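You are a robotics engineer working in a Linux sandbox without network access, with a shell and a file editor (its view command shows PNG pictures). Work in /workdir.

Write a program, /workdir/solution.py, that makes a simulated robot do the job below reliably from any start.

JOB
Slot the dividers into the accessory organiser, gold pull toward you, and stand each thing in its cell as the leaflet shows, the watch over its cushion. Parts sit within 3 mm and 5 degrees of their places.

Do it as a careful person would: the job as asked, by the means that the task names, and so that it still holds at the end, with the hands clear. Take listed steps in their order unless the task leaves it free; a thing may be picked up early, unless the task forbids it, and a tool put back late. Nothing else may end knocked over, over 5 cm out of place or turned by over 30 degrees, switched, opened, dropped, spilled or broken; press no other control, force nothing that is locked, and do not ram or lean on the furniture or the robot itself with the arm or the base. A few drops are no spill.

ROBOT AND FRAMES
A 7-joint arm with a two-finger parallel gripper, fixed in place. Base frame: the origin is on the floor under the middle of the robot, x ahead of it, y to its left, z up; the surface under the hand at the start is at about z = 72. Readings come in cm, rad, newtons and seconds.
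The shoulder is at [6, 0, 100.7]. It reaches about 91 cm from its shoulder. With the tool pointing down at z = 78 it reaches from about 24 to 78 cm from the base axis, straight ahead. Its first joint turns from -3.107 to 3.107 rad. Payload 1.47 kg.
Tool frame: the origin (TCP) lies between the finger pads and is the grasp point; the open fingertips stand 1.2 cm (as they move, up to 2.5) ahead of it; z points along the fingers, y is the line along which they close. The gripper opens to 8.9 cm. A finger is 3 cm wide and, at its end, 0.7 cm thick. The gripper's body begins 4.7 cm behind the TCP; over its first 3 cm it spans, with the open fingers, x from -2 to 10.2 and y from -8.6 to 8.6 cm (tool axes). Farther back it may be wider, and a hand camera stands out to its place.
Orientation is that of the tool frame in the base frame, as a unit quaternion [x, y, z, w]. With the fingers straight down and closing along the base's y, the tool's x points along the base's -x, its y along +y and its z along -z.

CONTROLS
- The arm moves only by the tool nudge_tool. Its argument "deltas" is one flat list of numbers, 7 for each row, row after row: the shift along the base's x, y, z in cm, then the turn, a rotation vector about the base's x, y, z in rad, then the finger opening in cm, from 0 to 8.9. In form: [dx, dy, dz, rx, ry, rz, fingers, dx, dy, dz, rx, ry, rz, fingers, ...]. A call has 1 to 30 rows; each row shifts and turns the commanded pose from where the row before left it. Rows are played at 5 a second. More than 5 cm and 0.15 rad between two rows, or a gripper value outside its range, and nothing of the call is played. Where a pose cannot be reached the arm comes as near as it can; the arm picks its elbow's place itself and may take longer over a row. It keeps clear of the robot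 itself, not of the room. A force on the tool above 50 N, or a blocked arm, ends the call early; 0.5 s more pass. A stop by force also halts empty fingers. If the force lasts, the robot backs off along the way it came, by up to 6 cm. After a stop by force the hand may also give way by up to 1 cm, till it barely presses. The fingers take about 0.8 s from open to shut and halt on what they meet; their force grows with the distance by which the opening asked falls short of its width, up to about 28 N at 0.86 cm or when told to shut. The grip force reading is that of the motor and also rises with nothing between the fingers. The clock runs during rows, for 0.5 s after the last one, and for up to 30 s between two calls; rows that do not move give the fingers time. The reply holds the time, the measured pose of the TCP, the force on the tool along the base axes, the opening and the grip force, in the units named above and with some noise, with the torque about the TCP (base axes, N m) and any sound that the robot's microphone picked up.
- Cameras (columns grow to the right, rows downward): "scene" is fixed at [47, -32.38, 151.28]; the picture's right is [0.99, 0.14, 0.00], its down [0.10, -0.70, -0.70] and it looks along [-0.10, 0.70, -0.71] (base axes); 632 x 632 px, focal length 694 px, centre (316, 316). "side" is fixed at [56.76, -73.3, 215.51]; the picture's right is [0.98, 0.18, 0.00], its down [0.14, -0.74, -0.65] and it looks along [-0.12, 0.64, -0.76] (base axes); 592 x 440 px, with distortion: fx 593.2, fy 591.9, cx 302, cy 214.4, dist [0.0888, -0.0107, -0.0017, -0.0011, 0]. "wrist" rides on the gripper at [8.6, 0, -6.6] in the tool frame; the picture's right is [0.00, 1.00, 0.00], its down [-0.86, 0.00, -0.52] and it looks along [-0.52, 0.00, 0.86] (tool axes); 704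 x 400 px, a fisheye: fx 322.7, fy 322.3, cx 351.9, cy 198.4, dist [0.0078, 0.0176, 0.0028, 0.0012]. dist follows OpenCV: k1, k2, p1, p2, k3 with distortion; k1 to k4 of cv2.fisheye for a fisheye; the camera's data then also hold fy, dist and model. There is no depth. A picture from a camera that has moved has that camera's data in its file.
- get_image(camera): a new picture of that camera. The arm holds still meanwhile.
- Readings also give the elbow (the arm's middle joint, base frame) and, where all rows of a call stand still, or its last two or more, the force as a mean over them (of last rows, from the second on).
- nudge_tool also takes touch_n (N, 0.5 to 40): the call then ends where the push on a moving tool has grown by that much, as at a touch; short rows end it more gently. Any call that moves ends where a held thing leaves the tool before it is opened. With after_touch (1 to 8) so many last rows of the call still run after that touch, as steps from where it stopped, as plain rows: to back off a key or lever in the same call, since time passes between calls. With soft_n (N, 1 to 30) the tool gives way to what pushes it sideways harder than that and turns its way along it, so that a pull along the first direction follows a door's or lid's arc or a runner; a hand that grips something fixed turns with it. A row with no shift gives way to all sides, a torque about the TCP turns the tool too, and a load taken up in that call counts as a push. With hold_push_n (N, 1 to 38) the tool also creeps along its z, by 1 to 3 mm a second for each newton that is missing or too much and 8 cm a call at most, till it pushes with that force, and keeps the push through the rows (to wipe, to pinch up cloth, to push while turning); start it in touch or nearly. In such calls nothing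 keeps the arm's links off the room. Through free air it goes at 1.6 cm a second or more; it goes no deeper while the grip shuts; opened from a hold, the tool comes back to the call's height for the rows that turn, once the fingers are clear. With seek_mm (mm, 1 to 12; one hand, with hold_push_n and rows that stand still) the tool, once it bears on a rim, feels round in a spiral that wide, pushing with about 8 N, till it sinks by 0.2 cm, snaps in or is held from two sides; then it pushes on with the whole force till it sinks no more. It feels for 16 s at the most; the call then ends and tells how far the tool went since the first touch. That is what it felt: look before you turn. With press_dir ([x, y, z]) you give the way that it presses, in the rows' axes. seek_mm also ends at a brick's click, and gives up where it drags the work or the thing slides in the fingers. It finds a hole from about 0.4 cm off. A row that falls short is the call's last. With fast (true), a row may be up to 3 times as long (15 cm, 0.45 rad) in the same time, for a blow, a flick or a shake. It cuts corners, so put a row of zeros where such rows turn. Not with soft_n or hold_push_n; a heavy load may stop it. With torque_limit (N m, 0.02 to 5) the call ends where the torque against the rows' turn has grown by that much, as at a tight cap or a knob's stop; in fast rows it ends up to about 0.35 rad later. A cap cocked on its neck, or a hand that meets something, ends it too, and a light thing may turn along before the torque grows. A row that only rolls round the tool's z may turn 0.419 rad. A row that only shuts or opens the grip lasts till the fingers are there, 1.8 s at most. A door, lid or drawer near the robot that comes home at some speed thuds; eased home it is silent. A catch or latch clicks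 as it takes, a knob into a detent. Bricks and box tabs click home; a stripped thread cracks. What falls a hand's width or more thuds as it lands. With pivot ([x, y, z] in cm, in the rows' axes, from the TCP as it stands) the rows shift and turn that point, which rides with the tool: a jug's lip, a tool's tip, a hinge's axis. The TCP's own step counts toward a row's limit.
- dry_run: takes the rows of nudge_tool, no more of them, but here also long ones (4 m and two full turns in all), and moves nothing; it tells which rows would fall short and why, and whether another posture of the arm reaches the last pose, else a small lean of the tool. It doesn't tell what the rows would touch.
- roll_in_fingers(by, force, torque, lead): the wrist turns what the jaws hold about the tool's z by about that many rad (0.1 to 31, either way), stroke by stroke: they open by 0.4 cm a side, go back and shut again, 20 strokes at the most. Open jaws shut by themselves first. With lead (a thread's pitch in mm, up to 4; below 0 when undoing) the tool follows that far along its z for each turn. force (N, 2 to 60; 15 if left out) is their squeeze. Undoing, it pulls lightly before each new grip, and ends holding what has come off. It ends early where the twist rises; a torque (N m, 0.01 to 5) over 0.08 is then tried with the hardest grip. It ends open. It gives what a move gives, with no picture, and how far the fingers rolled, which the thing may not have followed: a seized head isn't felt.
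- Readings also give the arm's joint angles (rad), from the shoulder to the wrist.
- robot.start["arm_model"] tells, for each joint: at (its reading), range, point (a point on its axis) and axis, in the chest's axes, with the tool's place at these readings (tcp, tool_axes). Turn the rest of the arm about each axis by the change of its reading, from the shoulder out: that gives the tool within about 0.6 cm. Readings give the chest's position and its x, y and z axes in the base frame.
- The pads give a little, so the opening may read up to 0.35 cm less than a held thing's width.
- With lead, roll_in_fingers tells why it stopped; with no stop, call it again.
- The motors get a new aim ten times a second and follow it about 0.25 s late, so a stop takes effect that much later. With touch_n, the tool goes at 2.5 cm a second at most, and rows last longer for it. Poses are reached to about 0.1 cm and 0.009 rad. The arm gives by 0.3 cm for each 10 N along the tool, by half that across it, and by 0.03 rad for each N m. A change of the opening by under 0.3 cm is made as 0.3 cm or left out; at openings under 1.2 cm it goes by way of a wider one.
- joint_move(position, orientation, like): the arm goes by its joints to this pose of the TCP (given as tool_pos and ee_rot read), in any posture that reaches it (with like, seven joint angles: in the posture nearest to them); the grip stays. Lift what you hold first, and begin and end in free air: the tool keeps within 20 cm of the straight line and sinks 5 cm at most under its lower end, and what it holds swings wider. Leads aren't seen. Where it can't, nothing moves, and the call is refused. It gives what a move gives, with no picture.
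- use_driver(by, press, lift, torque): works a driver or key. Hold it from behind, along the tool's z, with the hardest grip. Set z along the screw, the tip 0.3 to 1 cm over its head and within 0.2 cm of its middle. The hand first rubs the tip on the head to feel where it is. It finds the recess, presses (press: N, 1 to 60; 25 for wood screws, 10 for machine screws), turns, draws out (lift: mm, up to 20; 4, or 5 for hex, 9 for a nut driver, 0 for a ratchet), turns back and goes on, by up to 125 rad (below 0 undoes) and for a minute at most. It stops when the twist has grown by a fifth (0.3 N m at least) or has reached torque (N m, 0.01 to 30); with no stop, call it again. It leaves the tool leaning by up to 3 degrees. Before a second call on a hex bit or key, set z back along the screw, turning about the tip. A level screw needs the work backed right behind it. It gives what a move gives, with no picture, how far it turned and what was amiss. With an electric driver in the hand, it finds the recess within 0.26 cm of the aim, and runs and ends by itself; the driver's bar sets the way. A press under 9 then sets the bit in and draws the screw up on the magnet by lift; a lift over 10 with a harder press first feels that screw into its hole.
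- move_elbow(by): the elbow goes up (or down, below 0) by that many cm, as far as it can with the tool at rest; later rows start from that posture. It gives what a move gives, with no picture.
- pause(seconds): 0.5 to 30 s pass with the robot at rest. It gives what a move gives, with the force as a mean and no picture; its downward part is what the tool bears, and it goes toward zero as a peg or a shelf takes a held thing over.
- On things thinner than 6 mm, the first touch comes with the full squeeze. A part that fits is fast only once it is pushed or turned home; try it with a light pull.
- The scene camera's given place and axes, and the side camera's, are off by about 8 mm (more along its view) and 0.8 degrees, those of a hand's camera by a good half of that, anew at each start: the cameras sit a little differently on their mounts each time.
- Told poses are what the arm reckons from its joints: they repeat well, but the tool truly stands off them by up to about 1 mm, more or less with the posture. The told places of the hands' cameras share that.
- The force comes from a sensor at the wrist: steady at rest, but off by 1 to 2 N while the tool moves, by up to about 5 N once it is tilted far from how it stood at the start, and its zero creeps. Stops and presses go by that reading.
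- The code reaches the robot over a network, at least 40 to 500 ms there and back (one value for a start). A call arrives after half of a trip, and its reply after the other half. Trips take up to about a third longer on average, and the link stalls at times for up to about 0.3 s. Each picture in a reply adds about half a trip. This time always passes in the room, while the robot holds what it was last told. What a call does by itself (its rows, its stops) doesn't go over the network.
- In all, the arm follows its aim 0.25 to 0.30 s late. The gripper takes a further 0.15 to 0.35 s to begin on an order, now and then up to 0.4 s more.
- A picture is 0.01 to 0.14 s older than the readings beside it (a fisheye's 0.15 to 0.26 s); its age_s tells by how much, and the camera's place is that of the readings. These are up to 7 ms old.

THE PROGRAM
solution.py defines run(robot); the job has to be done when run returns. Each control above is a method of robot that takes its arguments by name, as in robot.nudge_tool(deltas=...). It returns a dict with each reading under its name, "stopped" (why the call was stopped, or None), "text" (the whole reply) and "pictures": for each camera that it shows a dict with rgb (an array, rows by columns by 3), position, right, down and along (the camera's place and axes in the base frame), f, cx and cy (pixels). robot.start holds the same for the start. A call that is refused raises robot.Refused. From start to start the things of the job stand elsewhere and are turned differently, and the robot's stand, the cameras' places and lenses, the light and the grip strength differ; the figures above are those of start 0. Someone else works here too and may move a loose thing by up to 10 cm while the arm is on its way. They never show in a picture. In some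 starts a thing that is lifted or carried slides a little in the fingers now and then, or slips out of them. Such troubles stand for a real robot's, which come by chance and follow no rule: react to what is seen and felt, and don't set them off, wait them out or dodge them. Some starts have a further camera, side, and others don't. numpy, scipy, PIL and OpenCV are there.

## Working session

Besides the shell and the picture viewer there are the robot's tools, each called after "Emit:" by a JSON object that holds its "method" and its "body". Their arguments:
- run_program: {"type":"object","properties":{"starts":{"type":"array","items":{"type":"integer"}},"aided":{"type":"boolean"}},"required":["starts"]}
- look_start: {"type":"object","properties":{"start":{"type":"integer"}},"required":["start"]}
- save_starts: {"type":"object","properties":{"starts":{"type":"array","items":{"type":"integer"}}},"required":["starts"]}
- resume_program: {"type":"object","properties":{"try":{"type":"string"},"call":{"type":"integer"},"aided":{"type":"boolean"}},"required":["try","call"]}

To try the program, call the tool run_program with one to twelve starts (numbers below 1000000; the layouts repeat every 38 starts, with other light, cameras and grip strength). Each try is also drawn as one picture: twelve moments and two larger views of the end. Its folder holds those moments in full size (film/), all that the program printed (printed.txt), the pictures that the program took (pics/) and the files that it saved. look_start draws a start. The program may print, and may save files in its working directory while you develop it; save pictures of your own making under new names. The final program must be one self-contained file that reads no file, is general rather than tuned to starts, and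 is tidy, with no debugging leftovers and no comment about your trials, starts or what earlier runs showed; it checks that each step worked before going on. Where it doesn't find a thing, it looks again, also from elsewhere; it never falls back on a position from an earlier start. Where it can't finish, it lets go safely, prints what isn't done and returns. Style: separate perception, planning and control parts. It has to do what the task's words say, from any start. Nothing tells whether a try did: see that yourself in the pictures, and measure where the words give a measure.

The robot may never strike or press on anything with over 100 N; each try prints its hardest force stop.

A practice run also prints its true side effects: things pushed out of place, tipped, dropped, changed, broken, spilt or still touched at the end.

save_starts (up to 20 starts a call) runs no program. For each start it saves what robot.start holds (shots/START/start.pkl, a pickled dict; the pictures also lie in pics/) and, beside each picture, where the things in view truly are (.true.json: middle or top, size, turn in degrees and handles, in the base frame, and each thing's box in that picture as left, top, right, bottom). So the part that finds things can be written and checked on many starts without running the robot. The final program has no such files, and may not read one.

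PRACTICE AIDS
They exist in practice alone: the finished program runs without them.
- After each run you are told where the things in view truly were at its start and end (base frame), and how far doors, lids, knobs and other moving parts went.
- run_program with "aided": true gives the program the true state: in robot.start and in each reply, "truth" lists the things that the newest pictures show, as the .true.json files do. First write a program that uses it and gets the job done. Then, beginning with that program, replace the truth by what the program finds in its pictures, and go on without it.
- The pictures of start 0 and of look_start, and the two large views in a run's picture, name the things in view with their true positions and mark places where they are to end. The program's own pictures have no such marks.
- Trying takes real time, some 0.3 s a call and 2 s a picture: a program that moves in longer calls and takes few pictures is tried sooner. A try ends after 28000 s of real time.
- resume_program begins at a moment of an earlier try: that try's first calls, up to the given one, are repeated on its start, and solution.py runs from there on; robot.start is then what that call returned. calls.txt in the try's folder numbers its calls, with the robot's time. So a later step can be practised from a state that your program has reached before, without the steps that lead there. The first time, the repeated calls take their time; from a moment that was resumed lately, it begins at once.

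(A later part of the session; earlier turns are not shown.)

```bash
cd /workdir && cat src/h_grasp.py src/i_plan.py
```

```text
FULL_OPENING = 8.9
CARRY_HEIGHT = 9.0  # over the board: above the tallest thing


class Shape:
    """Several solids that move as one, set up for quick distances."""

    def __init__(self, solids):
        most = max(len(s.planes) for s in solids)
        planes = np.array([np.resize(s.planes, (most, 4)) for s in solids]).transpose(1, 0, 2)
        self.normals, self.offsets = planes[..., :3].reshape(-1, 3), planes[..., 3, None]
        self.corners = np.vstack([s.points for s in solids])
        self.low, self.high = self.corners.min(0) - 2, self.corners.max(0) + 2

    def distance(self, pose, points):
        """From the shape at a pose to the nearest of the points; 2 if none is nearer."""
        local = pose.local(points)
        local = local[np.all((local > self.low) & (local < self.high), 1)].astype(np.float32)
        planes = (self.normals @ local.T).reshape(*self.offsets.shape[:2], -1) + self.offsets
        return float(planes.max(0).min(initial=2.0))


@cache
def _hand(opening):
    wrist = Solid(np.vstack([circle(r, z, 8) for r, z in ((5.0, -8.5), (6.5, -14), (6.5, -30))]))
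    return Shape([*finger_solids(opening), box((-2.2, 2.2), (-4.3, 4.3), (-9, -4.7)),
                  box((0, 10.2), (-2.5, 2.5), (-10, -4.7)), wrist])


def hand(opening):
    return _hand(round(min(opening, FULL_OPENING) * 20) / 20)


@cache
def crate(kind):
    return Shape([box(*zip(kind.points.min(0), kind.points.max(0)))])


@dataclass(eq=False)
class Grasp:
    tool: Pose  # in the part's frame
    width: float
    cost: float = 0.0


@cache
def grasp_families(kind):
    """All grasps of a kind, best first. Those of one family differ only by a turn that leaves the part alike."""
    families = []
    alike = 1 if kind is TRAY else kind.symmetry or 24
    for hold in kind.holds:
        tip, sides = fingertip_lead(hold.width), hold.sides or 24
        axis = np.arange(hold.low + 0.025, hold.high, 0.05)[:, None] * Z
        for pitch, depth in [(p * DEG, d) for p in range(-120, 121, 12) for d in (1.0, 0.2)
                             if d == 1.0 or 30 < abs(p) < 70]:
            R = pointing_down(0) @ turn(pitch * Y)
            for height in np.arange(hold.high + 0.6, hold.low + 0.6 * depth, -0.45 if pitch and hold.high > 2 else -0.225):
                tool = Pose(R, height * Z - (tip - depth) * R[:, 2])
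                x, _, z = tool.local(axis).T
                bearing = 0.05 * np.sum((np.abs(x) < 1.4) & (z < tip) & (z > tip - 3.8))
                if bearing < 0.75:
                    continue
                cost = (hold.cost + min(abs(pitch) / 0.5, 2) + 0.5 * (1 - depth)
                        + 1.2 * max(0, 1.8 - bearing) + 0.1 * max(0, 2.6 - bearing))
                for first in range(max(1, sides // alike)):
                    tools = [hold.axis @ Pose.flat(0, 0, 0, 2 * np.pi * k / sides) @ tool
                             for k in range(first, sides, max(1, sides // alike))]
                    if all(hand(hold.width + 0.3).distance(tools[0] @ Pose(p=d * Z), kind.skin) > 0.02 for d in (0.4, -2)):
                        families.append([Grasp(t, hold.width, cost) for t in tools])
    return sorted(families, key=lambda family: family[0].cost)


class Room:
    """What the hand has to keep clear of."""

    def __init__(self, board, bodies):
        self.board = board
        self.points = np.vstack([np.empty((0, 3))] + [body.skin for body in bodies])

    def around(self, point, radius):
        near = Room.__new__(Room)
        near.board, near.points = self.board, self.points[np.linalg.norm(self.points - point, axis=1) < radius]
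        return near

    def headroom(self, shape, pose):
        corners = pose.apply(shape.corners)
        return (corners[:, 2] - ground_under(self.board, corners, 0.6)).min()

    def clearance(self, shape, pose):
        return min(shape.distance(pose, self.points), self.headroom(shape, pose))


@dataclass
class Contact:
    """The hand at a part that is picked up or set down."""
    grasp: Grasp
    tool: Pose
    opening: float
    leeway: float
    cost: float


class Site:
    """A part's pose, now or to come, with the ways in which the hand can get at it there."""

    def __init__(self, kinematics, room, kind, pose, grasps, least=0.2):
        self.room, self.kind, self.pose, self.least = room.around(pose.p, 42), kind, pose, least
        self.safe = room.board.pose.p[2] + CARRY_HEIGHT
        self.rise = max(self.safe - pose.apply(kind.points)[:, 2].min(), 3.0)
        grasps = [g for g in grasps if pose.R[2] @ g.tool.R[:, 2] < -np.cos(62 * DEG)]
        self.reached, self.rated = set(), {}
        if grasps:
            tools = [pose @ g.tool for g in grasps]
            joints, reached = kinematics.solve(tools + [self.withdrawn(t) for t in tools] + [self.lifted(t) for t in tools])
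            reached = reached.reshape(3, -1).all(0) & (np.ptp(joints.reshape(3, -1, 7), axis=0).max(1) < 1.3)
            self.reached = {g for g, ok in zip(grasps, reached) if ok}

    def withdrawn(self, tool):
        return tool @ Pose(p=-Z * np.clip((self.safe + 1.5 - tool.p[2]) / -tool.R[2, 2], 4.0, 12.0))

    def lifted(self, tool):
        return tool.shifted(self.rise * Z)

    def contact(self, grasp):
        """The safest opening for a grasp here, or None if there is none."""
        if grasp not in self.rated:
            self.rated[grasp] = self._rate(grasp) if grasp in self.reached else None
        return self.rated[grasp]

    def _rate(self, grasp):
        tool, shut = self.pose @ grasp.tool, hand(grasp.width)
        headroom = self.room.headroom(shut, tool)
        if headroom < 0.25 or shut.distance(tool, self.room.points) < self.least:
            return None
        leeway, opening = -1.0, None
        for gap in (1.1, 0.6, 0.35, 0.2, 0.1):
            if gap > leeway:
                spread = hand(grasp.width + 2 * gap)
                free = min(spread.distance(tool, self.room.points), gap, 2 * self.room.headroom(spread, tool) + 0.2)
                if free > leeway:
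                    leeway, opening = free, min(grasp.width + 2 * gap, FULL_OPENING)
        on_the_way = [(hand(opening), tool @ Pose(p=-3 * Z)), (hand(opening), self.withdrawn(tool)),
                      (shut, tool.shifted(3 * Z)), (shut, self.lifted(tool))]
        if leeway < self.least or any(s.distance(p, self.room.points) < min(leeway, 0.4) - 0.05 for s, p in on_the_way):
            return None
        lean = np.arccos(-tool.R[2, 2].clip(-1, 1))
        cost = (lean / 0.7) ** 2 + 2.5 * max(0, 0.5 - leeway) + 0.3 * max(0, 1.0 - leeway) + 1.5 * max(0, 0.5 - headroom)
        return Contact(grasp, tool, opening, leeway, cost)

    def best(self, family, prefer=None):
        """The best contact of a family of grasps, rather one with the tool turned as preferred."""
        def cost(contact):
            return contact.cost + (0.0 if prefer is None else 0.03 * (3 - np.trace(prefer.T @ contact.tool.R)))
        return min(filter(None, map(self.contact, family)), key=cost, default=None)


@dataclass
class Transfer:
    """Take a part from one site to another."""
    body: Body
    source: Site
    take: Contact
    target: Site
    put: Contact
    final: bool = True

    @property
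    def cost(self):
        return self.take.grasp.cost + self.take.cost + self.put.cost


# Views all over the board: the camera's x and y on it, then heading, pitch and roll in degrees.
# The spread of turns and leans is what shows how the camera sits on its mount.
SURVEY = [(-32, -6, 160, 20, 0), (-20, 6, 90, 20, 0), (-4, -14, -20, -15, 0), (2, 10, 90, 35, 0),
          (14, -18, -10, 0, 30), (22, -8, 30, 20, 0), (24, 18, 90, 25, 0), (48, 10, 90, 10, 30),
          (48, -4, 10, -10, 0), (36, -14, 170, 15, -30), (26, 4, 190, 20, 0), (6, -2, 170, -15, 0)]
SURVEY_HEIGHT = 29.0  # over the board: above the leaflet


class Planner:
    def __init__(self, kinematics, scene):
        self.kinematics, self.scene = kinematics, scene

    def room(self, *without):
        return Room(self.scene.board, self.scene.bodies(*without))

    def roomy(self, pose):
        """Whether the hand may sway by a few cm at a pose."""
        room, spread = self.room(), hand(FULL_OPENING)
        return all(room.clearance(spread, pose.shifted(3 * way)) > 1 for way in (X, -X, Y, -Y, -Z))

    # ---- where to look from

    def survey_poses(self, shift=(0, 0)):
        board, poses = self.scene.board.pose, []
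        for x, y, heading, pitch, roll in SURVEY:
            R = pointing_down(board.yaw + heading * DEG) @ turn(pitch * DEG * Y) @ turn(roll * DEG * X)
            place = board.apply((x + shift[0], y + shift[1], SURVEY_HEIGHT)) - R @ CAMERA_MOUNT.p * (1, 1, 0)
            tries = [Pose(R, place + d * self.kinematics.inward(place)) for d in (0, 4, -4, 8, -8, 12, -12, 16, 20, 24, 28)]
            poses += [pose for pose, ok in zip(tries, self.kinematics.reaches(tries)) if ok][:1]
        return poses

    def viewpoint(self, target, heading, offset):
        """A free tool pose with the camera as near as may be to an offset (ahead, aside, up) from a target."""
        wish, tries = target + turn(heading * Z) @ offset, []
        for pull, rise, spin, off_axis in itertools.product((0, 3, 6, 10, 15, -5, -10), (0, 5), (0, 25, -25, 55, -55, 90, -90, 140, -140), (None, 36)):
            eye = wish + pull * self.kinematics.inward(wish) + rise * Z
            upright = pointing_down(heading + spin * DEG)
            x, y, z = (target - eye) @ upright
            fore, side = np.arctan2(-x, z), np.arctan2(y, np.hypot(x, z))
            pitch = (np.clip(fore, 14 * DEG, 32 * DEG) if off_axis is None else off_axis * DEG) - fore
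            R = upright @ turn(pitch * Y) @ turn((np.clip(side, -0.5, 0.5) - side) * X)
            tries.append((abs(pull) / 5 + rise / 4 + abs(spin) / 60 + abs(pitch), Pose(R, eye - R @ CAMERA_MOUNT.p)))
        poses = [pose for _, pose in sorted(tries, key=lambda t: t[0])]
        room, spread = self.room(), hand(FULL_OPENING)
        low = self.scene.board.pose.p[2] + CARRY_HEIGHT - 0.5
        return next((pose for pose, ok in zip(poses, self.kinematics.reaches(poses))
                     if ok and pose.apply(spread.corners)[:, 2].min() > low and room.clearance(spread, pose) > 1.5), None)

    def close_views(self, body, heading=None):
        """Poses from which to measure a body, with the camera's side toward the heading if there is one."""
        outward = self.kinematics.bearing(body.middle)
        if body.kind is TRAY:
            offsets = [(13, 9, 23), (13, -9, 23), (1, 0, 25)]
            heading = self.scene.board.pose.yaw + np.pi / 2 if heading is None else heading
        elif body.kind.symmetry == 2:
            offsets = [(9, 6, 19), (-3, -6, 19)]
            heading = outward + wrap(body.pose.yaw + np.pi / 2 - outward, np.pi)
        else:
            offsets = [(5.5, 7.5, 17.5), (5.5, -7.5, 17.5)]
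        poses = [self.viewpoint(body.middle, outward if heading is None else heading, np.array(o, float)) for o in offsets]
        return [pose for pose in poses if pose]

    # ---- how to get there

    def route(self, start, end, opening, load=None):
        """Poses that lead from start to end through free air. A load is a body with its pose in the tool frame."""
        room, shapes = self.room(*([load[0]] if load else [])), [(hand(opening), Pose())]
        if load:
            shapes.append((crate(load[0].kind), load[1]))

        def clearance(pose):
            return min(room.clearance(shape, pose @ place) for shape, place in shapes)

        def stepped_back(pose, rise, pull):
            lean = lean_and_heading(pose.R)[0] * min(pull / 16, 1)
            return pose.turned(-lean).shifted(rise * Z + pull * self.kinematics.inward(pose.p))
        needed, rated = min(1.3, clearance(start), clearance(end)) - 0.05, []
        for rise, pull in ((0, 0), (3, 0), (3, 6), (7, 3), (7, 12), (3, -8), (14, 8), (14, 20), (20, 14)):
            stops = [start, stepped_back(start, rise, pull), stepped_back(end, rise, pull), end] if rise else [start, end]
            poses = [pose for a, b in zip(stops, stops[1:]) for pose in self.kinematics.line(a, b)]
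            joints, _ = self.kinematics.solve(poses)
            beyond = np.mean((joints[:, 3] < 0.45) | (joints[:, 3] > 3.05) | (np.abs(joints[:, 6]) > 3.0))
            flaw = 5 * max(0, needed - min(map(clearance, poses))) + 3 * beyond
            if not flaw:
                return poses
            rated.append((flaw + 0.01 * rise, poses))
        return min(rated, key=lambda r: r[0])[1]

    # ---- how to move a part

    def site(self, body, pose, least, grasps=None):
        grasps = grasps or [grasp for family in grasp_families(body.kind) for grasp in family]
        return Site(self.kinematics, self.room(body), body.kind, pose, grasps, least)

    def between(self, body, source, target, limit=np.inf):
        """The cheapest transfer between two sites."""
        best, away = None, pointing_down(self.scene.board.pose.yaw + np.pi / 2)
        for family in grasp_families(body.kind):
            if family[0].cost >= (best.cost if best else limit):
                break
            if source.reached.isdisjoint(family) or not (put := target.best(family, away)):
                continue
            if family[0].cost + put.cost < (best.cost if best else limit):
                take = source.best(family, pointing_down(self.kinematics.bearing(body.middle)))
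                if take and take.grasp.cost + take.cost + put.cost < (best.cost if best else limit):
                    best = Transfer(body, source, take, target, put)
        return best

    def free_spots(self, body, count):
        """Level spots on the board with room all round, in easy reach and rather near the body."""
        plan = Plan(self.scene.board.pose, BOARD_HALF - 3.5, 1.0)
        spots = plan.points().reshape(-1, 3)
        free = KDTree(self.room(body).points[:, :2]).query(spots[:, :2])[0]
        range_off = np.abs(np.linalg.norm((spots - self.kinematics.shoulder)[:, :2], axis=1) - 48)
        merit = np.minimum(free, 8) - 0.2 * np.maximum(range_off - 10, 0) - 0.02 * np.linalg.norm(spots - body.middle, axis=1)
        merit[(free < 3.8) | np.all(np.abs(self.scene.tray.pose.local(spots)[:, :2]) < TRAY_HALF, 1)] = -np.inf
        chosen = []
        while len(chosen) < count and merit.max() > -np.inf:
            chosen.append(spots[merit.argmax()])
            merit[np.linalg.norm(spots - chosen[-1], axis=1) < 6] = -np.inf
        return chosen

    def staging_sites(self, body, grasps=None):
        turns = {0: (0,), 4: (0, 45), 1: (0, 50, -50, 100, -100)}.get(body.kind.symmetry, ())
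        for spot in self.free_spots(body, 4):
            for angle in turns:
                yield self.site(body, Pose.flat(*spot, self.scene.tray.pose.yaw + angle * DEG), 0.3, grasps)

    def transfer(self, step):
        """The next move toward a step's goal: straight there, by way of a free spot, or a neighbour out of the way."""
        body = self.scene.parts[step]
        source = self.site(body, body.pose, 0.0 if self.scene.in_organiser(body) else 0.2)
        target = self.site(body, self.scene.goal(step), 0.0)
        direct = self.between(body, source, target)
        best, best_cost = direct, direct.cost + direct.put.cost if direct else np.inf
        if direct and (best_cost < 4.5 or body.kind.symmetry == 2):
            return direct
        for k, stage in enumerate(self.staging_sites(body)):
            onward = self.between(body, stage, target, best_cost - 1.5)
            first = onward and self.between(body, source, stage, best_cost - 1.5 - onward.cost)
            if first:
                best, best_cost, first.final = first, first.cost + onward.cost + 1.5, False
            if best and k >= 2:
                break
        return best or self.laying_aside(body, source) or self.clearing(body)

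    def laying_aside(self, body, source):
        """A move that lays a lying thing down again in the open, so that it can be stood up from there."""
        if body.pose.tilt < 45 * DEG:
            return None
        for spot in self.free_spots(body, 3):
            upright = self.site(body, Pose.flat(*spot, self.kinematics.bearing(spot)), 0.3)
            for angle in (90, -90, 130, -130):
                R = turn((self.kinematics.bearing(spot) + angle * DEG) * Z) @ turn(np.pi / 2 * Y)
                lying = self.site(body, Pose(R, spot + body.kind.points[:, 1].max() * Z - R @ body.kind.middle), 0.3)
                if (move := self.between(body, source, lying)) and self.between(body, lying, upright):
                    move.final = False
                    return move
        return None

    def clearing(self, body):
        """A move that takes a neighbour out of the way."""
        others = [p for p in self.scene.parts if p and p is not body and not self.scene.in_organiser(p)]
        for other in sorted(others, key=lambda p: np.linalg.norm(p.middle - body.middle))[:3]:
            if np.linalg.norm(other.middle - body.middle) < 12:
                source = self.site(other, other.pose, 0.2)
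                for stage in self.staging_sites(other):
                    if np.linalg.norm(stage.pose.p - body.middle) > 12 and (move := self.between(other, source, stage)):
                        move.final = False
                        return move
        return None

    # ---- how to turn the organiser

    def turning(self):
        """A grip on a wall and the tool poses that turn the organiser's pull toward the robot, just off the board."""
        tray, board = self.scene.tray, self.scene.board.pose
        room, start = self.room(tray), board.inv() @ tray.pose
        points = board.local(room.points)

        def margin(states, lift):
            flat = np.unique((points[(points[:, 2] > lift - 0.8) & (points[:, 2] < lift + 5), :2] * 2).round() / 2, axis=0)
            x, y = (flat[np.abs(flat[:, 0]) < 32] - states[:, None, :2]).transpose(2, 0, 1)
            c, s = np.cos(states[:, 2:]), np.sin(states[:, 2:])
            u, v = np.abs(c * x + s * y), c * y - s * x
            walls = np.maximum(u - TRAY_HALF[0], np.abs(v) - TRAY_HALF[1])
            return np.minimum(walls, np.maximum(u - 2.1, np.abs(v + TRAY_HALF[1]) - 1.3)).min(1, initial=9.0)

        def sweep(*stops):
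            return np.vstack([np.linspace(a, b, 2 + int(max(np.linalg.norm((b - a)[:2]) / 2, abs(b - a)[2] / 0.1)))[1:]
                              for a, b in itertools.pairwise(np.array(stops, float))])
        spots = np.array(list(itertools.product(np.arange(-8, 8.1), np.arange(-8, 6.1), [0])))
        end = spots[np.argmax(np.minimum(margin(spots, 0), 5) - 0.25 * np.linalg.norm(spots - Y, axis=1))]
        source = self.site(tray, tray.pose, 0.2)
        takes = sorted(filter(None, map(source.contact, source.reached)), key=lambda t: t.cost + t.grasp.cost)[:40]
        for lift, yaw in itertools.product((0.5, 4.0, CARRY_HEIGHT), (start.yaw, start.yaw - np.copysign(2 * np.pi, start.yaw))):
            first = (*start.p[:2], yaw)
            ways = [sweep(first, (x, y, a * yaw), (x, y, (1 - a) * yaw), end) for x, y, _ in spots[::2] for a in (1, 0.75, 0.5)]
            least = min(1.2, margin(np.array([first]), lift)[0] - 0.3)
            margins = [margin(way, lift).min() for way in ways]
            best = int(np.argmax([min(m, 2.5) - 0.01 * len(way) for m, way in zip(margins, ways)]))
            if margins[best] < least:
                continue
            for take in takes:
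                tools = [board @ Pose.flat(x, y, start.p[2] + lift, a) @ take.grasp.tool for x, y, a in ways[best]]
                joints, reached = self.kinematics.solve([take.tool, *tools])
                if (reached.all() and np.abs(np.diff(joints, axis=0)).max() < 1
                        and all(room.clearance(hand(TRAY_WALL), tool) > 0.7 for tool in tools)):
                    return source, take, lift, tools
        return None
```

```bash
cd /workdir && cat src/j_arm.py src/k_job.py dbg.py dev.py inhand.py t14.py
```

```text
# ======================================================================================
# Control
# ======================================================================================

class Trouble(Exception):
    """A step did not go as planned."""


class Arm:
    """The robot's controls in terms of tool poses."""

    def __init__(self, robot, kinematics):
        self.robot, self.kinematics = robot, kinematics
        self.reading, self.asked = robot.start, FULL_OPENING
        self.aim = self.pose  # where the rows have put the commanded pose

    @property
    def pose(self):
        return Pose(Rotation.from_quat(self.reading['ee_rot']).as_matrix(), self.reading['tool_pos'])

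    @property
    def opening(self):
        return self.reading['width']

    @property
    def wrench(self):
        return np.r_[self.reading['contact_force'], self.reading['moment']]

    def note(self, reading):
        """Take in a reply. The tool scatters a little about its aim, so small misses count only in part."""
        self.reading = reading
        distance, angle = self.aim.gap_to(self.pose)
        share = 1.0 if reading['stopped'] or distance > 0.3 or angle > 0.02 else 0.3
        self.aim = self.aim.turned(share * turn_vector(self.pose.R @ self.aim.R.T)).shifted(share * (self.pose.p - self.aim.p))

    def follow(self, poses, rest=0, **options):
        """Go through the poses and rest for some rows. Tells whether nothing stopped the arm."""
        poses = list(poses) + [poses[-1] if poses else self.aim] * rest
        for k in range(0, len(poses), 30):
            stops = [self.aim, *poses[k:k + 30]]
            rows = [[*(b.p - a.p), *turn_vector(b.R @ a.R.T), self.asked] for a, b in itertools.pairwise(stops)]
            reading = self.robot.nudge_tool(deltas=np.ravel(rows).tolist(), **options)
            self.aim = stops[-1]
            if reading['stopped'] or k + 30 >= len(poses):
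                self.note(reading)
                return not reading['stopped']

    def go(self, goal, step=2.0, rest=0):
        return self.follow(self.kinematics.line(self.aim, goal, step), rest)

    def feel(self, goal, step, push):
        """Go straight to a pose unless something is touched. Tells whether nothing was."""
        return self.follow(self.kinematics.line(self.aim, goal, step), touch_n=push)

    def is_at(self, goal, slack=0.25):
        distance, angle = self.pose.gap_to(goal)
        return distance < slack and angle < slack / 8

    def grip(self, opening):
        opening = float(np.clip(opening, 0, FULL_OPENING))
        if opening != self.asked:
            self.asked = opening
            self.follow([], 1)

    def tidy_posture(self):
        """Bring the elbow back up if it has wandered, since the plans count on that posture."""
        joints, reached = self.kinematics.solve([self.pose])
        if reached[0] and np.abs(joints[0] - self.reading['joint angles'])[[2, 6]].max() > 0.3:
            try:
                self.note(self.robot.joint_move(position=self.reading['tool_pos'], orientation=self.reading['ee_rot'],
                                                like=joints[0].tolist()))
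            except self.robot.Refused:
                return
            self.follow([], 2)

    def picture(self):
        return self.robot.get_image(camera='wrist')['pictures']['wrist']


class Job:
    def __init__(self, robot):
        self.start = robot.start
        self.kinematics, self.scene = Kinematics(robot.start), Scene()
        self.planner, self.arm = Planner(self.kinematics, self.scene), Arm(robot, self.kinematics)
        self.load = None  # the held body and its pose in the tool frame

    # ---- moving and looking

    def travel(self, goal, opening=None):
        """Go to a pose through free air."""
        arm = self.arm
        if opening is not None:
            arm.asked = opening
        for _ in range(2):
            if not arm.follow(self.planner.route(arm.aim, goal, max(arm.asked, arm.opening), self.load), 2):
                raise Trouble(f'stopped on the way: {arm.reading["stopped"]}')
            if arm.is_at(goal, 0.6):
                return True
            self.tidy_posture()
        return False

    def tidy_posture(self):
        if not self.load and self.planner.roomy(self.arm.pose):
            self.arm.tidy_posture()

    def view(self):
        return View(self.arm.picture(), self.arm.opening, self.scene.mount_error, self.scene.balance)

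    def look(self, poses):
        views = []
        for pose in poses:
            self.travel(pose, FULL_OPENING)
            self.tidy_posture()
            views.append(self.view())
        return views

    def survey(self):
        scene, shoulder = self.scene, self.kinematics.shoulder
        fixed = [View(picture) for camera, picture in self.start['pictures'].items() if camera != 'wrist']
        scene.board = find_board(fixed, shoulder, TABLE_HEIGHT)
        views = self.look(self.planner.survey_poses())
        if not scene.calibrate(views, shoulder):
            raise Trouble('the board and the leaflet are not found')
        scene.search(views)

    def search(self, attempt=0):
        shift = ((0, 0), (5, 5), (-4, -5))[attempt % 3]
        views = self.look(self.planner.survey_poses(shift))
        self.scene.check_others(views)
        self.scene.search(views)

    def measure_tray(self):
        for attempt in range(3):
            if self.scene.tray is None:
                self.search(attempt)
            if tray := self.scene.tray:
                views = self.look(self.planner.close_views(tray))
                if self.scene.refit(tray, views):
                    return views
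                self.scene.lose(tray)
        raise Trouble('the organiser is not found')

    def measure(self, step):
        """Find a step's part and measure it from close by."""
        scene = self.scene
        for attempt in range(3):
            if scene.parts[step] is None:
                self.search(attempt)
            if part := scene.parts[step]:
                inside = scene.in_organiser(part)
                views = self.look(self.planner.close_views(scene.tray if inside and part.kind.symmetry == 2 else part))
                if inside:
                    scene.refit(scene.tray, views)
                if scene.refit(part, views, True):
                    scene.check_others(views, part)
                    return part
                scene.lose(part)
        raise Trouble('not found')

    # ---- handling

    def take(self, body, site, contact):
        """Grip a body and check that it is between the fingers."""
        arm, tool, width = self.arm, contact.tool, contact.grasp.width
        above = site.withdrawn(tool)
        if not self.travel(above, FULL_OPENING):
            raise Trouble('out of reach')
        if not self.scene.still_there(body, self.view()):
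            raise Trouble('it has moved')
        arm.grip(contact.opening)
        near = tool @ Pose(p=-4 * Z)
        if not (arm.feel(near, 0.5, 5) and arm.feel(tool, 0.3, 4) and arm.is_at(tool)):
            arm.go(above)
            raise Trouble('the fingers met something')
        arm.grip(width - 1)
        if abs(arm.opening - width + 0.15) > 0.4:
            self.let_go(contact.opening, above)
            raise Trouble('the grip is wrong')
        self.load = body, contact.grasp.tool.inv()

    def let_go(self, opening, above):
        self.load = None
        self.arm.grip(opening)
        self.arm.go(self.arm.aim @ Pose(p=-3 * Z), 0.5)
        self.arm.go(above)

    def lower(self, rest):
        """Lower the load till it touches. Gives how far above its resting pose the tool then is."""
        arm = self.arm
        if arm.pose.p[2] < rest.p[2] + 1.2 or arm.feel(rest.shifted(Z), 0.3, 4):
            arm.feel(rest.shifted(-0.6 * Z), 0.1, 3)
        return arm.pose.p[2] - rest.p[2]

    def slot_in(self, rest):
        arm = self.arm
        arm.go(rest.shifted(3.6 * Z), 1.0, 1)
        for offset in ((0, 0), (0.12, 0), (-0.12, 0), (0, 0.15), (0, -0.15), (0.12, 0.15), (-0.12, 0.15), (0.12, -0.15), (-0.12, -0.15)):
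            aim = rest.shifted(rest.R @ (*offset, 0))
            arm.go(arm.aim.shifted(max(0, rest.p[2] + 3.5 - arm.aim.p[2]) * Z), 0.5)
            arm.go(aim.shifted(3.5 * Z), 1.0, 3)
            self.view()
            if arm.feel(aim.shifted(2.2 * Z), 0.1, 4):
                arm.feel(aim.shifted(-0.4 * Z), 0.1, 5)
            if arm.pose.p[2] - rest.p[2] < 0.3:
                return
            arm.go(arm.aim.shifted(-0.08 * Z), 1, 3)
            self.view()
        raise Trouble('it does not go in')

    def carry_out(self, move):
        arm, body = self.arm, move.body
        self.take(body, move.source, move.take)
        self.view()
        if not (arm.go(move.take.tool.shifted(2 * Z), 0.4) and arm.go(move.source.lifted(move.take.tool))):
            raise Trouble('lost on lifting')
        self.travel(move.target.lifted(move.put.tool))
        self.view()
        if body.kind.symmetry == 2:
            self.slot_in(move.put.tool)
        else:
            arm.go(move.put.tool.shifted(4.0 * Z), 1.0)
            self.lower(move.put.tool)
        body.pose = move.target.pose
        self.let_go(move.put.opening, move.target.withdrawn(move.put.tool))

    # ---- the leaflet's steps

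    def turn_organiser(self):
        scene, arm = self.scene, self.arm
        for _ in range(3):
            self.measure_tray()
            if abs(wrap(scene.tray.pose.yaw - scene.board.pose.yaw)) < 3 * DEG:
                return
            site, contact, lift, tools = self.planner.turning()
            self.take(scene.tray, site, contact)
            arm.go(contact.tool.shifted(lift * Z), 0.3)
            arm.follow(tools, 1)
            self.lower(tools[-1].shifted(-lift * Z))
            scene.tray.pose = tools[-1].shifted(-lift * Z) @ self.load[1]
            self.let_go(contact.opening, site.withdrawn(arm.pose))

    def do_step(self, step):
        for _ in range(5):
            self.measure(step)
            if self.scene.in_place(step):
                return
            move = self.planner.transfer(step)
            try:
                self.carry_out(move)
            except Trouble:
                if self.load:
                    raise

    def run(self):
        self.survey()
        self.turn_organiser()
        for step in range(len(LEAFLET_STEPS)):
            self.do_step(step)


def run(robot):
    Job(robot).run()
import pickle, sys, time, traceback
class Spy:
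    def __init__(s, robot):
        s.r=robot; s.start=robot.start; s.Refused=robot.Refused; s.log=[]; s.n=0; s.job=None; s.truth={}; s.t=0
    def where(s):
        f=sys._getframe(2); out=[]
        while f and f.f_code.co_name not in ('run','<module>'):
            out.append(f.f_code.co_name); f=f.f_back
        return '/'.join(n for n in out[::-1] if n not in ('follow','picture','<listcomp>'))
    def state(s):
        j=s.job; S=j.scene; P=lambda b: b and (b.pose.R,b.pose.p,b.score)
        return dict(mount=S.mount_error,balance=S.balance,board=P(S.board),leaflet=P(S.leaflet),tray=P(S.tray),parts=[P(b) for b in S.parts],holders=[P(b) for b in S.holders],
                    load=j.load and (S.parts.index(j.load[0]) if j.load[0] in S.parts else -1,j.load[1].R,j.load[1].p))
    def __getattr__(s,name):
        def call(**kw):
            r=getattr(s.r,name)(**kw); s.n+=1; w=s.where(); e=dict(n=s.n,name=name,where=w,kw=kw,r={k:v for k,v in r.items() if k!='pictures'})
            if name=='get_image':
                e['cam']={k:v for k,v in r['pictures'][kw['camera']].items() if k!='rgb'}; e['state']=s.state(); e['width']=s.job.arm.opening
            elif 'tool_pos' in r:
                s.t=r['time']
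                f=lambda v,n=2:' '.join(f'{x:.{n}f}' for x in v)
                s.out(f"{s.n} {r['time']:.0f}s {w} rows {len(kw.get('deltas',[]))//7} p {f(r['tool_pos'])} F {f(r['contact_force'],1)} M {f(r['moment'])} w {r['width']:.2f} g {r['finger_force']:.0f} {r['stopped'] or ''}")
            s.log.append(e); return r
        return call
    def out(s,t): s.lines=getattr(s,'lines',[]) if 'lines' in s.__dict__ else []; s.lines.append(t)
    def save(s):
        pickle.dump(dict(log=s.log,start=s.start,state=s.state()),open('log.pkl','wb')); open('log.txt','w').write('\n'.join(s.lines)+'\n')
def trace(spy,cls,name,show):
    old=getattr(cls,name)
    def new(self,*a,**k):
        t0=time.process_time(); r=old(self,*a,**k)
        try: t=show(self,r,*a,**k)
        except Exception as e: t=f'trace error {e!r}'
        if t: spy.out(f'    # {name} {t} ({time.process_time()-t0:.1f}s)')
        return r
    new.__name__=name; setattr(cls,name,new)
def run(robot):
    spy=Spy(robot); spy.lines=[]; job=spy.job=Job(spy); S=job.scene
    r2=lambda v:np.round(np.asarray(v,float),2).tolist()
    trace(spy,Scene,'refit',lambda s,r,b,*a,**k:f'{b.kind.name} {r} score {b.score:.2f} mid {r2(b.middle)} yaw {b.pose.yaw/DEG:.1f} tilt {b.pose.tilt/DEG:.1f}')
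    trace(spy,Scene,'in_place',lambda s,r,k,*a:f'{k} {r} off {r2(s.goal(k).local(s.parts[k].middle)-s.parts[k].kind.middle)} angle {s.misfit(k)[2]/DEG:.1f}')
    trace(spy,Scene,'search',lambda s,r,*a,**k:' '.join(f'{b.score:.2f}' if b else 'LOST' for b in [s.tray]+s.parts))
    trace(spy,Scene,'lose',lambda s,r,b:b.kind.name)
    trace(spy,Scene,'calibrate',lambda s,r,*a:f'{r} {np.round(s.mount_error,3)} board {s.board.score:.2f} {r2(s.board.pose.p)}')
    trace(spy,Planner,'transfer',lambda s,m,*a,**k:m and f'{m.body.kind.name} final {m.final} cost {m.cost:.1f} grasp {r2(m.take.grasp.tool.p)} '+' '.join(f'[lee {c.leeway:.2f} open {c.opening:.2f} lean {np.arccos(-c.tool.R[2,2]*0.999999)/DEG:.0f} p {r2(c.tool.p)}]' for c in (m.take,m.put)))
    old=Trouble.__init__
    def init(self,*a): old(self,*a); spy.out(f'    # TROUBLE {a}'); print(f'call {spy.n} t {spy.t:.0f}: {a[0]}')
    Trouble.__init__=init
    try: job.run()
    except Exception: print(traceback.format_exc()[-900:])
    finally: spy.save(); print('calls',spy.n,'time',round(spy.t),'cpu',round(time.process_time()))
import build,pickle,sys,time,types
open('/workdir/tmp/sol.py','w').write(build.text());sys.path.insert(0,'/workdir/tmp')
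import sol
from sol import *
from sheet import sheet
np.set_printoptions(precision=2,suppress=True,linewidth=200)
NAMES={'coiled tan belt':0,'amber scent bottle':1,'coiled navy belt':2,'red nail varnish':3,'watch cushion':4,'white nail varnish':5,'purple ring case':6,'green balm pot':7,'teal ring case':8,'gold bangle watch':9}
THINGS=[k for k,_ in LEAFLET_STEPS[4:]]
def kind_of(t):
    n=t['name']
    return THINGS[NAMES[n]] if n in NAMES else {'accessory organiser':TRAY,'long divider':LONG_DIVIDER,'short divider':SHORT_DIVIDER}.get(n)
def true_body(t,kind=None):
    k=kind or kind_of(t);R=turn(t['yaw']*DEG*Z)
    off={'organiser':-0.65,'watch':-0.25}.get(k.name,0)
    return Body(k,Pose(R,np.array(t['centre'])-R@(k.middle+off*Y)))
def overlay(view,bodies,r=None,size=310,at=None,gamma=0.7):
    im=(255*(view.rgb[:,:,::-1]/255.)**gamma).astype('u1')
    if r:
        c=view.project(bodies[0].middle if at is None else at);s=size/(2*r);o=c-r
        im=cv2.warpAffine(im,np.array([[s,0,-o[0]*s],[0,s,-o[1]*s]]),(size,size),flags=cv2.INTER_CUBIC)
    else:
        s=size;o=np.zeros(2);im=cv2.warpAffine(im,np.array([[s,0,0],[0,s,0.]]),(int(im.shape[1]*s),int(im.shape[0]*s)),flags=cv2.INTER_CUBIC)
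    for b in bodies:
        p,_,so,_,_=outline(b.kind,b.pose.local(view.eye),4/322)
        uv=view.project(b.pose.apply(p))
        for q,k,ok in zip(uv,so,view.sees(uv)):
            if ok: cv2.circle(im,((q-o)*s*16).astype(int),14,(0,255,0) if k>=0 else (255,255,0),-1,cv2.LINE_AA,4)
    return im
import os,glob
def survey(run):
    S=pickle.load(open(run+'/survey.pkl','rb'))
    V=[View(s['pic'],s['width']) for s in S['shots']]
    f=run+'/cal.pkl'
    if not os.path.exists(f): pickle.dump(calibrate_mount(V),open(f,'wb'))
    e,cloud=pickle.load(open(f,'rb'))
    for v in V: v.correct(e,np.zeros(3))
    T={}
    for s in S['shots']:
        for t in s['truth'] or []: T[(t['name'],tuple(t['centre']))]=t
    return S['start'],V,cloud,list(T.values()),e
def true_board(T):
    D=[t for t in T if 'divider' in t['name']];yaw=D[0]['yaw']*DEG
    c=np.mean([d['centre'][:2] for d in D],0)+28*np.array([np.cos(yaw),np.sin(yaw)])
    return Pose.flat(*c,72.9,yaw)
def ortho(V,frame,half,pitch):
    P=Plan(frame,half,pitch);A=[]
    for v in V:
        c,ok=P.look_up(v,v.rgb.astype('f4'));c[~ok]=np.nan;A.append(c)
    return np.nan_to_num(np.nanmedian(A,0))[::-1,:,::-1].astype('u1').copy()
def prepared(run):
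    st,V,cloud,T,e=survey(run)
    kinds={k.name:k for k in [TRAY]+[k for k,_ in LEAFLET_STEPS]}
    truth=[Body(kinds[n],Pose(R,p)) for n,R,p in pickle.load(open(run+'/bodies.pkl','rb'))]
    for t in T:
        if kind_of(t) and t['tilt']<2:
            o=true_body(t);k=np.argmin([np.linalg.norm(x.middle-o.middle) for x in truth]);truth[k]=o
    B=Body(BOARD,true_board(T));bal=felt_colour(V,B)
    for v in V: v.correct(e,bal)
    B=fit_body(B,V,freedom_of(B,0.7,0.3,0,0.015))
    return st,V,cloud,truth,B
def err(b,o):
    k=b.kind;d=np.linalg.norm(b.middle-o.middle)
    tilt=np.arccos(np.clip(b.pose.R[:,2]@o.pose.R[:,2],-1,1))/DEG
    sp=0 if not k.symmetry or o.pose.tilt>0.1 else wrap((o.pose.inv()@b.pose).yaw,2*np.pi/(1 if k is TRAY else k.symmetry))/DEG
    return d,tilt,sp
RUNS=[r for r in sorted(glob.glob('runs/*_start*')) if os.path.exists(r+'/bodies.pkl')]
class Log:
    def __init__(s,run):
        run=run if run.startswith('runs') else 'runs/'+run
        s.run=run;D=pickle.load(open(run+'/log.pkl','rb'));s.log=D['log'];s.start=D['start'];s.end=D['state']
        s.pics=[e for e in s.log if e['name']=='get_image'];s.by={e['n']:e for e in s.log}
        s.files={int(os.path.basename(f).split('_')[0]):f for f in glob.glob(run+'/pics/*_wrist.*g')}
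        ks=sorted(k for k in s.files if k>0)[-len(s.pics):];s.files={e['n']:s.files[k] for e,k in zip(s.pics,ks)}
    def view(s,n):
        e=s.by[n];pic=dict(e['cam'],rgb=np.ascontiguousarray(cv2.imread(s.files[n])[:,:,::-1]))
        return View(pic,e['width'],s.end['mount'],s.end['balance'])
    def scene(s,n=None):
        st=s.by[n]['state'] if n else s.end;S=Scene();B=lambda k,v:v and Body(k,Pose(v[0],v[1]),v[2])
        S.mount_error,S.balance=st['mount'],st['balance'];S.board=B(BOARD,st['board']);S.leaflet=B(LEAFLET_STAND,st['leaflet']);S.tray=B(TRAY,st['tray'])
        S.holders=[B(HOLDERS,v) for v in st['holders']];S.parts=[B(k,v) for (k,_),v in zip(LEAFLET_STEPS,st['parts'])]
        S.load=st['load'] and (S.parts[st['load'][0]] if st['load'][0]>=0 else S.tray,Pose(*st['load'][1:]))
        return S
    def truth(s,n): return [t for t in s.by[n]['r'].get('truth') or [] if kind_of(t)]
    def where(s,pat): return [e['n'] for e in s.pics if pat in e['where']]
def show(ims,cols=3,scale=1.0,labels=None): sheet(ims,'tmp/a.png',cols,scale,labels)
from dev import *
L=Log(sys.argv[1]);lo,hi=(int(a) for a in sys.argv[2:4]) if len(sys.argv)>2 else (0,9999)
for e in L.pics:
    st=e['state']
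    if st['load'] and lo<=e['n']<=hi and st['load'][0]>=0:
        kind=LEAFLET_STEPS[st['load'][0]][0];v=View(dict(e['cam'],rgb=None));held=Pose(*st['load'][1:])
        exp=v.tool@held;c=[t for t in L.truth(e['n']) if kind_of(t) is kind]
        if not c: print(e['n'],kind.name,'not seen');continue
        t=min(c,key=lambda t:np.linalg.norm(t['centre']-exp.p));b=true_body(t)
        print(e['n'],e['where'][-22:],kind.name,'off(tool)',(b.middle-exp.apply(kind.middle))@v.tool.R,'dyaw %.1f'%(wrap(b.pose.yaw-exp.yaw,2*np.pi/(kind.symmetry or 1e9))/DEG),'tilt',t['tilt'],'exp %.1f'%(exp.tilt/DEG),'w',e['width'])
from dev import *
def measures(L):
    out=[];cur=[]
    for e in L.log:
        if e['name']=='get_image' and 'measure/look' in e['where'] and 'search' not in e['where']: cur.append(e['n'])
        elif cur and 'measure/look' not in e['where']: out.append(cur);cur=[]
    return out+([cur] if cur else [])
if __name__=='__main__':
  for run in sys.argv[1:]:
    L=Log(run);print(run)
    for l in open(L.run+'/log.txt'):
        if l[0]!=' ': n=int(l.split()[0])
        elif 'refit' in l and 'divider' not in l and 'organiser' not in l:
            name=l.split('refit ')[1].split(' True')[0].split(' False')[0];mid=np.array(eval(l.split('mid ')[1].split(' yaw')[0]));yaw=float(l.split('yaw ')[1].split()[0]);tilt=float(l.split('tilt ')[1].split()[0])
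            m=min(e['n'] for e in L.pics if e['n']>n);T=[t for t in L.truth(m) if kind_of(t).name==name]
            if T:
                b=true_body(T[0]);print('  ',m,name,l.split('score ')[1][:4],mid-b.middle,'yaw %.1f'%(wrap(yaw-T[0]['yaw'],360/(b.kind.symmetry or 1e9))),'tilt',tilt,T[0]['tilt'])
```

```bash
cd /workdir && awk '/^25[0-9] /{f=1} /^335 /{f=0} f' runs/012_start9/log.txt | cut -c1-230; ls runs/012_start9; cat runs/012_start9/printed.txt | head -30
```

```text
251 414s do_step/measure/look/travel rows 6 p 27.15 -19.43 85.84 F -0.1 0.4 0.0 M -0.06 0.00 0.02 w 8.88 g 0 
    # refit navy belt True score 1.18 mid [33.39, -14.15, 74.98] yaw 136.4 tilt 0.0 (0.4s)
    # in_place 6 False off [14.23, -19.4, -1.32] angle 133.9 (0.0s)
    # transfer navy belt final True cost 1.3 grasp [0.0, 0.0, 3.89] [lee 1.10 open 7.00 lean 0 p [33.39, -14.15, 76.87]] [lee 0.10 open 5.00 lean 0 p [52.73, 0.16, 78.19]] (3.4s)
253 422s do_step/carry_out/take/travel rows 16 p 33.41 -14.08 83.43 F -0.4 0.0 0.2 M -0.01 -0.06 0.02 w 8.88 g 0 
255 424s do_step/carry_out/take/grip rows 1 p 33.41 -14.08 83.43 F -0.3 0.1 0.2 M -0.03 -0.04 0.02 w 7.00 g 0 
256 425s do_step/carry_out/take/feel rows 6 p 33.41 -14.21 80.86 F -0.3 -0.3 0.1 M 0.02 -0.05 0.01 w 7.00 g 0 
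257 429s do_step/carry_out/take/feel rows 14 p 33.46 -14.18 76.79 F -0.3 0.1 -0.3 M -0.02 -0.04 0.02 w 7.00 g 0 
258 430s do_step/carry_out/take/grip rows 1 p 33.45 -14.17 76.79 F -0.3 0.3 0.2 M -0.04 -0.04 0.02 w 4.95 g 24 
260 432s do_step/carry_out/go rows 6 p 33.39 -14.15 78.87 F -0.3 -0.4 -0.5 M 0.04 -0.04 0.01 w 4.95 g 24 
261 434s do_step/carry_out/go rows 4 p 33.36 -14.14 85.75 F 0.4 -0.5 -0.5 M 0.06 0.07 0.01 w 4.95 g 24 
262 438s do_step/carry_out/travel rows 19 p 52.72 0.12 85.78 F 0.0 0.3 -0.8 M -0.05 0.01 0.01 w 4.95 g 24 
264 440s do_step/carry_out/go rows 4 p 52.76 0.06 82.18 F 0.3 -0.1 -0.6 M 0.00 0.03 0.02 w 4.95 g 24 
265 442s do_step/carry_out/lower/feel rows 10 p 52.75 0.10 79.22 F 0.3 -0.4 -0.3 M 0.05 0.06 0.01 w 4.95 g 24 
266 444s do_step/carry_out/lower/feel rows 17 p 52.76 0.12 78.77 F -0.1 -0.2 0.8 M 0.07 0.03 0.01 w 4.95 g 24 stopped in row 8: the force on the tool changed by as much as was asked; the commanded pose now lies on the row's line, 
267 446s do_step/carry_out/let_go/grip rows 1 p 52.75 0.14 78.83 F -0.9 0.1 2.8 M -0.01 -0.01 0.01 w 4.95 g 14 
268 448s do_step/carry_out/let_go/go rows 7 p 52.78 0.12 81.75 F 0.8 0.1 -0.7 M -0.02 0.11 0.01 w 4.95 g 13 
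269 449s do_step/carry_out/let_go/go rows 1 p 52.70 0.13 83.37 F -0.3 0.2 -0.3 M -0.03 -0.04 0.01 w 4.95 g 13 
270 451s do_step/measure/look/travel rows 4 p 49.53 7.61 87.12 F 0.5 0.1 0.4 M 0.00 0.08 0.00 w 8.88 g 0 
271 452s do_step/measure/look/tidy_posture/tidy_posture rows 0 p 49.54 7.58 87.12 F 0.2 -0.3 0.2 M 0.04 0.04 0.02 w 8.88 g 0 
272 453s do_step/measure/look/tidy_posture/tidy_posture rows 2 p 49.54 7.58 87.12 F 0.1 -0.1 0.4 M 0.00 0.02 0.02 w 8.88 g 0 
274 455s do_step/measure/look/travel rows 6 p 49.59 -7.36 87.13 F 0.4 -0.4 0.1 M 0.05 0.07 0.02 w 8.88 g 0 
    # refit organiser True score 0.73 mid [46.45, 7.2, 75.06] yaw -90.0 tilt 0.0 (0.1s)
    # refit navy belt False score 1.18 mid [52.73, 0.16, 76.29] yaw -89.8 tilt 0.0 (0.7s)
    # lose navy belt (0.0s)
276 459s do_step/measure/search/look/travel rows 12 p 42.50 26.54 101.87 F -0.1 -0.3 0.3 M 0.01 0.01 0.01 w 8.88 g 0 
278 462s do_step/measure/search/look/travel rows 12 p 50.63 20.04 101.86 F 0.2 -0.1 -0.2 M 0.00 0.03 0.02 w 8.88 g 0 
279 464s do_step/measure/search/look/tidy_posture/tidy_posture rows 0 p 50.66 19.98 101.85 F 0.4 -0.5 -0.2 M 0.05 0.05 0.04 w 8.88 g 0 
280 465s do_step/measure/search/look/tidy_posture/tidy_posture rows 2 p 50.64 20.01 101.86 F 0.4 -0.5 -0.2 M 0.05 0.05 0.04 w 8.88 g 0 
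282 469s do_step/measure/search/look/travel rows 16 p 39.84 13.63 101.83 F 0.4 0.4 0.4 M -0.08 0.08 0.01 w 8.88 g 0 
284 473s do_step/measure/search/look/travel rows 17 p 57.29 -2.03 101.81 F 0.3 0.0 0.1 M -0.02 0.05 0.02 w 8.88 g 0 
285 474s do_step/measure/search/look/tidy_posture/tidy_posture rows 0 p 57.27 -2.03 101.82 F 0.5 -0.2 0.3 M 0.02 0.10 0.04 w 8.88 g 0 
286 475s do_step/measure/search/look/tidy_posture/tidy_posture rows 2 p 57.27 -2.04 101.81 F 0.3 -0.6 0.2 M 0.06 0.07 0.07 w 8.88 g 0 
288 479s do_step/measure/search/look/travel rows 15 p 37.26 -6.04 101.82 F 0.2 0.0 -0.1 M -0.02 0.03 0.02 w 8.88 g 0 
290 482s do_step/measure/search/look/travel rows 8 p 39.55 -16.95 101.80 F 0.4 -0.4 0.0 M 0.04 0.06 0.01 w 8.88 g 0 
292 485s do_step/measure/search/look/travel rows 11 p 63.50 -23.91 101.79 F 0.2 0.2 0.0 M -0.05 0.04 0.00 w 8.88 g 0 
294 487s do_step/measure/search/look/travel rows 7 p 47.14 -39.16 101.88 F 0.5 -0.1 0.5 M -0.06 0.09 0.04 w 8.88 g 0 
296 490s do_step/measure/search/look/travel rows 13 p 44.79 -38.49 101.84 F 0.5 0.1 -0.1 M -0.04 0.08 0.01 w 8.88 g 0 
297 492s do_step/measure/search/look/tidy_posture/tidy_posture rows 0 p 44.82 -38.57 101.83 F -0.1 -0.1 0.1 M 0.00 0.00 -0.01 w 8.88 g 0 
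298 493s do_step/measure/search/look/tidy_posture/tidy_posture rows 2 p 44.82 -38.56 101.80 F 0.2 -0.1 0.4 M -0.01 0.04 0.00 w 8.88 g 0 
300 498s do_step/measure/search/look/travel rows 22 p 38.62 -43.29 101.84 F -0.3 -0.2 0.1 M 0.01 -0.02 0.02 w 8.88 g 0 
302 501s do_step/measure/search/look/travel rows 8 p 55.52 -31.71 101.79 F 0.3 0.3 0.3 M -0.08 0.03 0.02 w 8.88 g 0 
304 503s do_step/measure/search/look/travel rows 7 p 46.72 -15.90 101.90 F -0.5 -0.3 -0.1 M 0.03 -0.08 0.02 w 8.88 g 0 
305 504s do_step/measure/search/look/tidy_posture/tidy_posture rows 0 p 46.71 -15.90 101.92 F 0.4 -0.4 -0.4 M 0.03 0.05 -0.02 w 8.88 g 0 
306 505s do_step/measure/search/look/tidy_posture/tidy_posture rows 2 p 46.71 -15.90 101.94 F 0.2 -0.5 -0.3 M 0.04 0.02 -0.01 w 8.88 g 0 
    # search 0.73 1.01 1.03 1.01 1.03 1.15 0.76 1.21 1.04 0.95 0.93 0.97 0.81 0.96 1.10 (2.9s)
308 512s do_step/measure/look/travel rows 12 p 47.93 8.98 90.07 F 0.2 -0.3 -0.5 M 0.03 0.02 0.01 w 8.88 g 0 
310 514s do_step/measure/look/travel rows 6 p 48.50 -5.95 90.11 F 0.3 0.2 0.2 M -0.04 0.05 0.00 w 8.88 g 0 
    # refit organiser True score 0.78 mid [46.47, 7.13, 75.11] yaw -89.8 tilt 0.0 (0.1s)
    # refit navy belt True score 1.13 mid [51.4, 1.75, 79.39] yaw -99.0 tilt 0.0 (0.5s)
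    # in_place 6 False off [-1.6, -1.29, 3.11] angle 9.3 (0.0s)
    # transfer navy belt final True cost 1.4 grasp [0.0, 0.0, 5.47] [lee 1.10 open 7.00 lean 0 p [51.4, 1.75, 82.86]] [lee 0.60 open 7.00 lean 0 p [52.7, 0.16, 79.75]] (2.6s)
312 520s do_step/carry_out/take/travel rows 10 p 51.36 1.72 86.82 F 0.1 -0.2 0.1 M 0.00 0.02 0.00 w 8.88 g 0 
314 522s do_step/carry_out/take/grip rows 1 p 51.35 1.72 86.82 F 0.1 0.1 0.2 M -0.04 0.02 0.01 w 6.95 g 0 
315 522s do_step/carry_out/take/feel rows 1 p 51.35 1.72 86.82 F 0.0 0.3 0.0 M -0.06 0.01 0.01 w 6.95 g 0 
316 526s do_step/carry_out/take/feel rows 14 p 51.35 1.74 82.90 F 0.2 0.0 0.2 M -0.02 0.03 0.02 w 6.95 g 0 
317 527s do_step/carry_out/take/grip rows 1 p 51.42 1.69 82.91 F -0.1 -0.3 0.6 M 0.01 -0.01 0.01 w 4.95 g 24 
319 529s do_step/carry_out/go rows 5 p 51.39 1.71 84.91 F 0.2 -0.2 -1.0 M 0.01 0.03 0.00 w 4.95 g 24 
320 530s do_step/carry_out/go rows 2 p 51.39 1.77 87.42 F -0.2 0.1 -0.4 M -0.04 -0.03 -0.01 w 4.95 g 24 
321 532s do_step/carry_out/travel rows 4 p 52.69 0.13 87.34 F -0.2 -0.1 -0.8 M 0.00 -0.03 0.01 w 4.95 g 24 
323 534s do_step/carry_out/go rows 4 p 52.65 0.16 83.74 F -0.4 -0.3 -0.2 M 0.04 -0.07 0.01 w 4.95 g 24 
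324 536s do_step/carry_out/lower/feel rows 10 p 52.68 0.16 80.73 F 0.0 -0.3 -0.6 M 0.03 -0.01 0.01 w 4.95 g 24 
325 539s do_step/carry_out/lower/feel rows 16 p 52.71 0.18 79.89 F 0.3 0.0 0.3 M -0.03 0.00 0.02 w 4.95 g 24 stopped in row 12: the force on the tool changed by as much as was asked; the commanded pose now lies on the row's line, 
326 541s do_step/carry_out/let_go/grip rows 1 p 52.71 0.18 79.89 F 0.3 0.0 -0.2 M -0.01 0.04 0.01 w 7.05 g 0 
327 542s do_step/carry_out/let_go/go rows 6 p 52.70 0.14 82.94 F 0.0 0.1 -0.1 M -0.04 0.01 0.00 w 7.05 g 0 
328 543s do_step/carry_out/let_go/go rows 1 p 52.65 0.14 83.75 F 0.2 -0.5 0.2 M 0.06 0.03 0.00 w 7.05 g 0 
329 546s do_step/measure/look/travel rows 12 p 49.59 7.62 87.16 F 0.2 -0.6 -0.1 M 0.08 0.03 0.01 w 8.88 g 0 
331 548s do_step/measure/look/travel rows 6 p 49.64 -7.40 87.14 F 0.3 -0.1 0.2 M 0.00 0.04 0.00 w 8.88 g 0 
    # refit organiser True score 0.77 mid [46.47, 7.18, 75.09] yaw -90.0 tilt 0.0 (0.1s)
    # refit navy belt True score 0.97 mid [52.71, 0.25, 76.4] yaw -91.0 tilt 0.0 (0.5s)
    # in_place 6 True off [-0.08, 0.04, 0.14] angle 1.0 (0.0s)
333 551s do_step/measure/look/travel rows 5 p 44.39 -8.64 87.45 F 0.2 0.3 0.0 M -0.04 0.03 0.01 w 8.88 g 0 
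calls.txt
film
film.png
log.pkl
log.txt
pics
printed.txt
solution.py
calls 525 time 843 cpu 73
```

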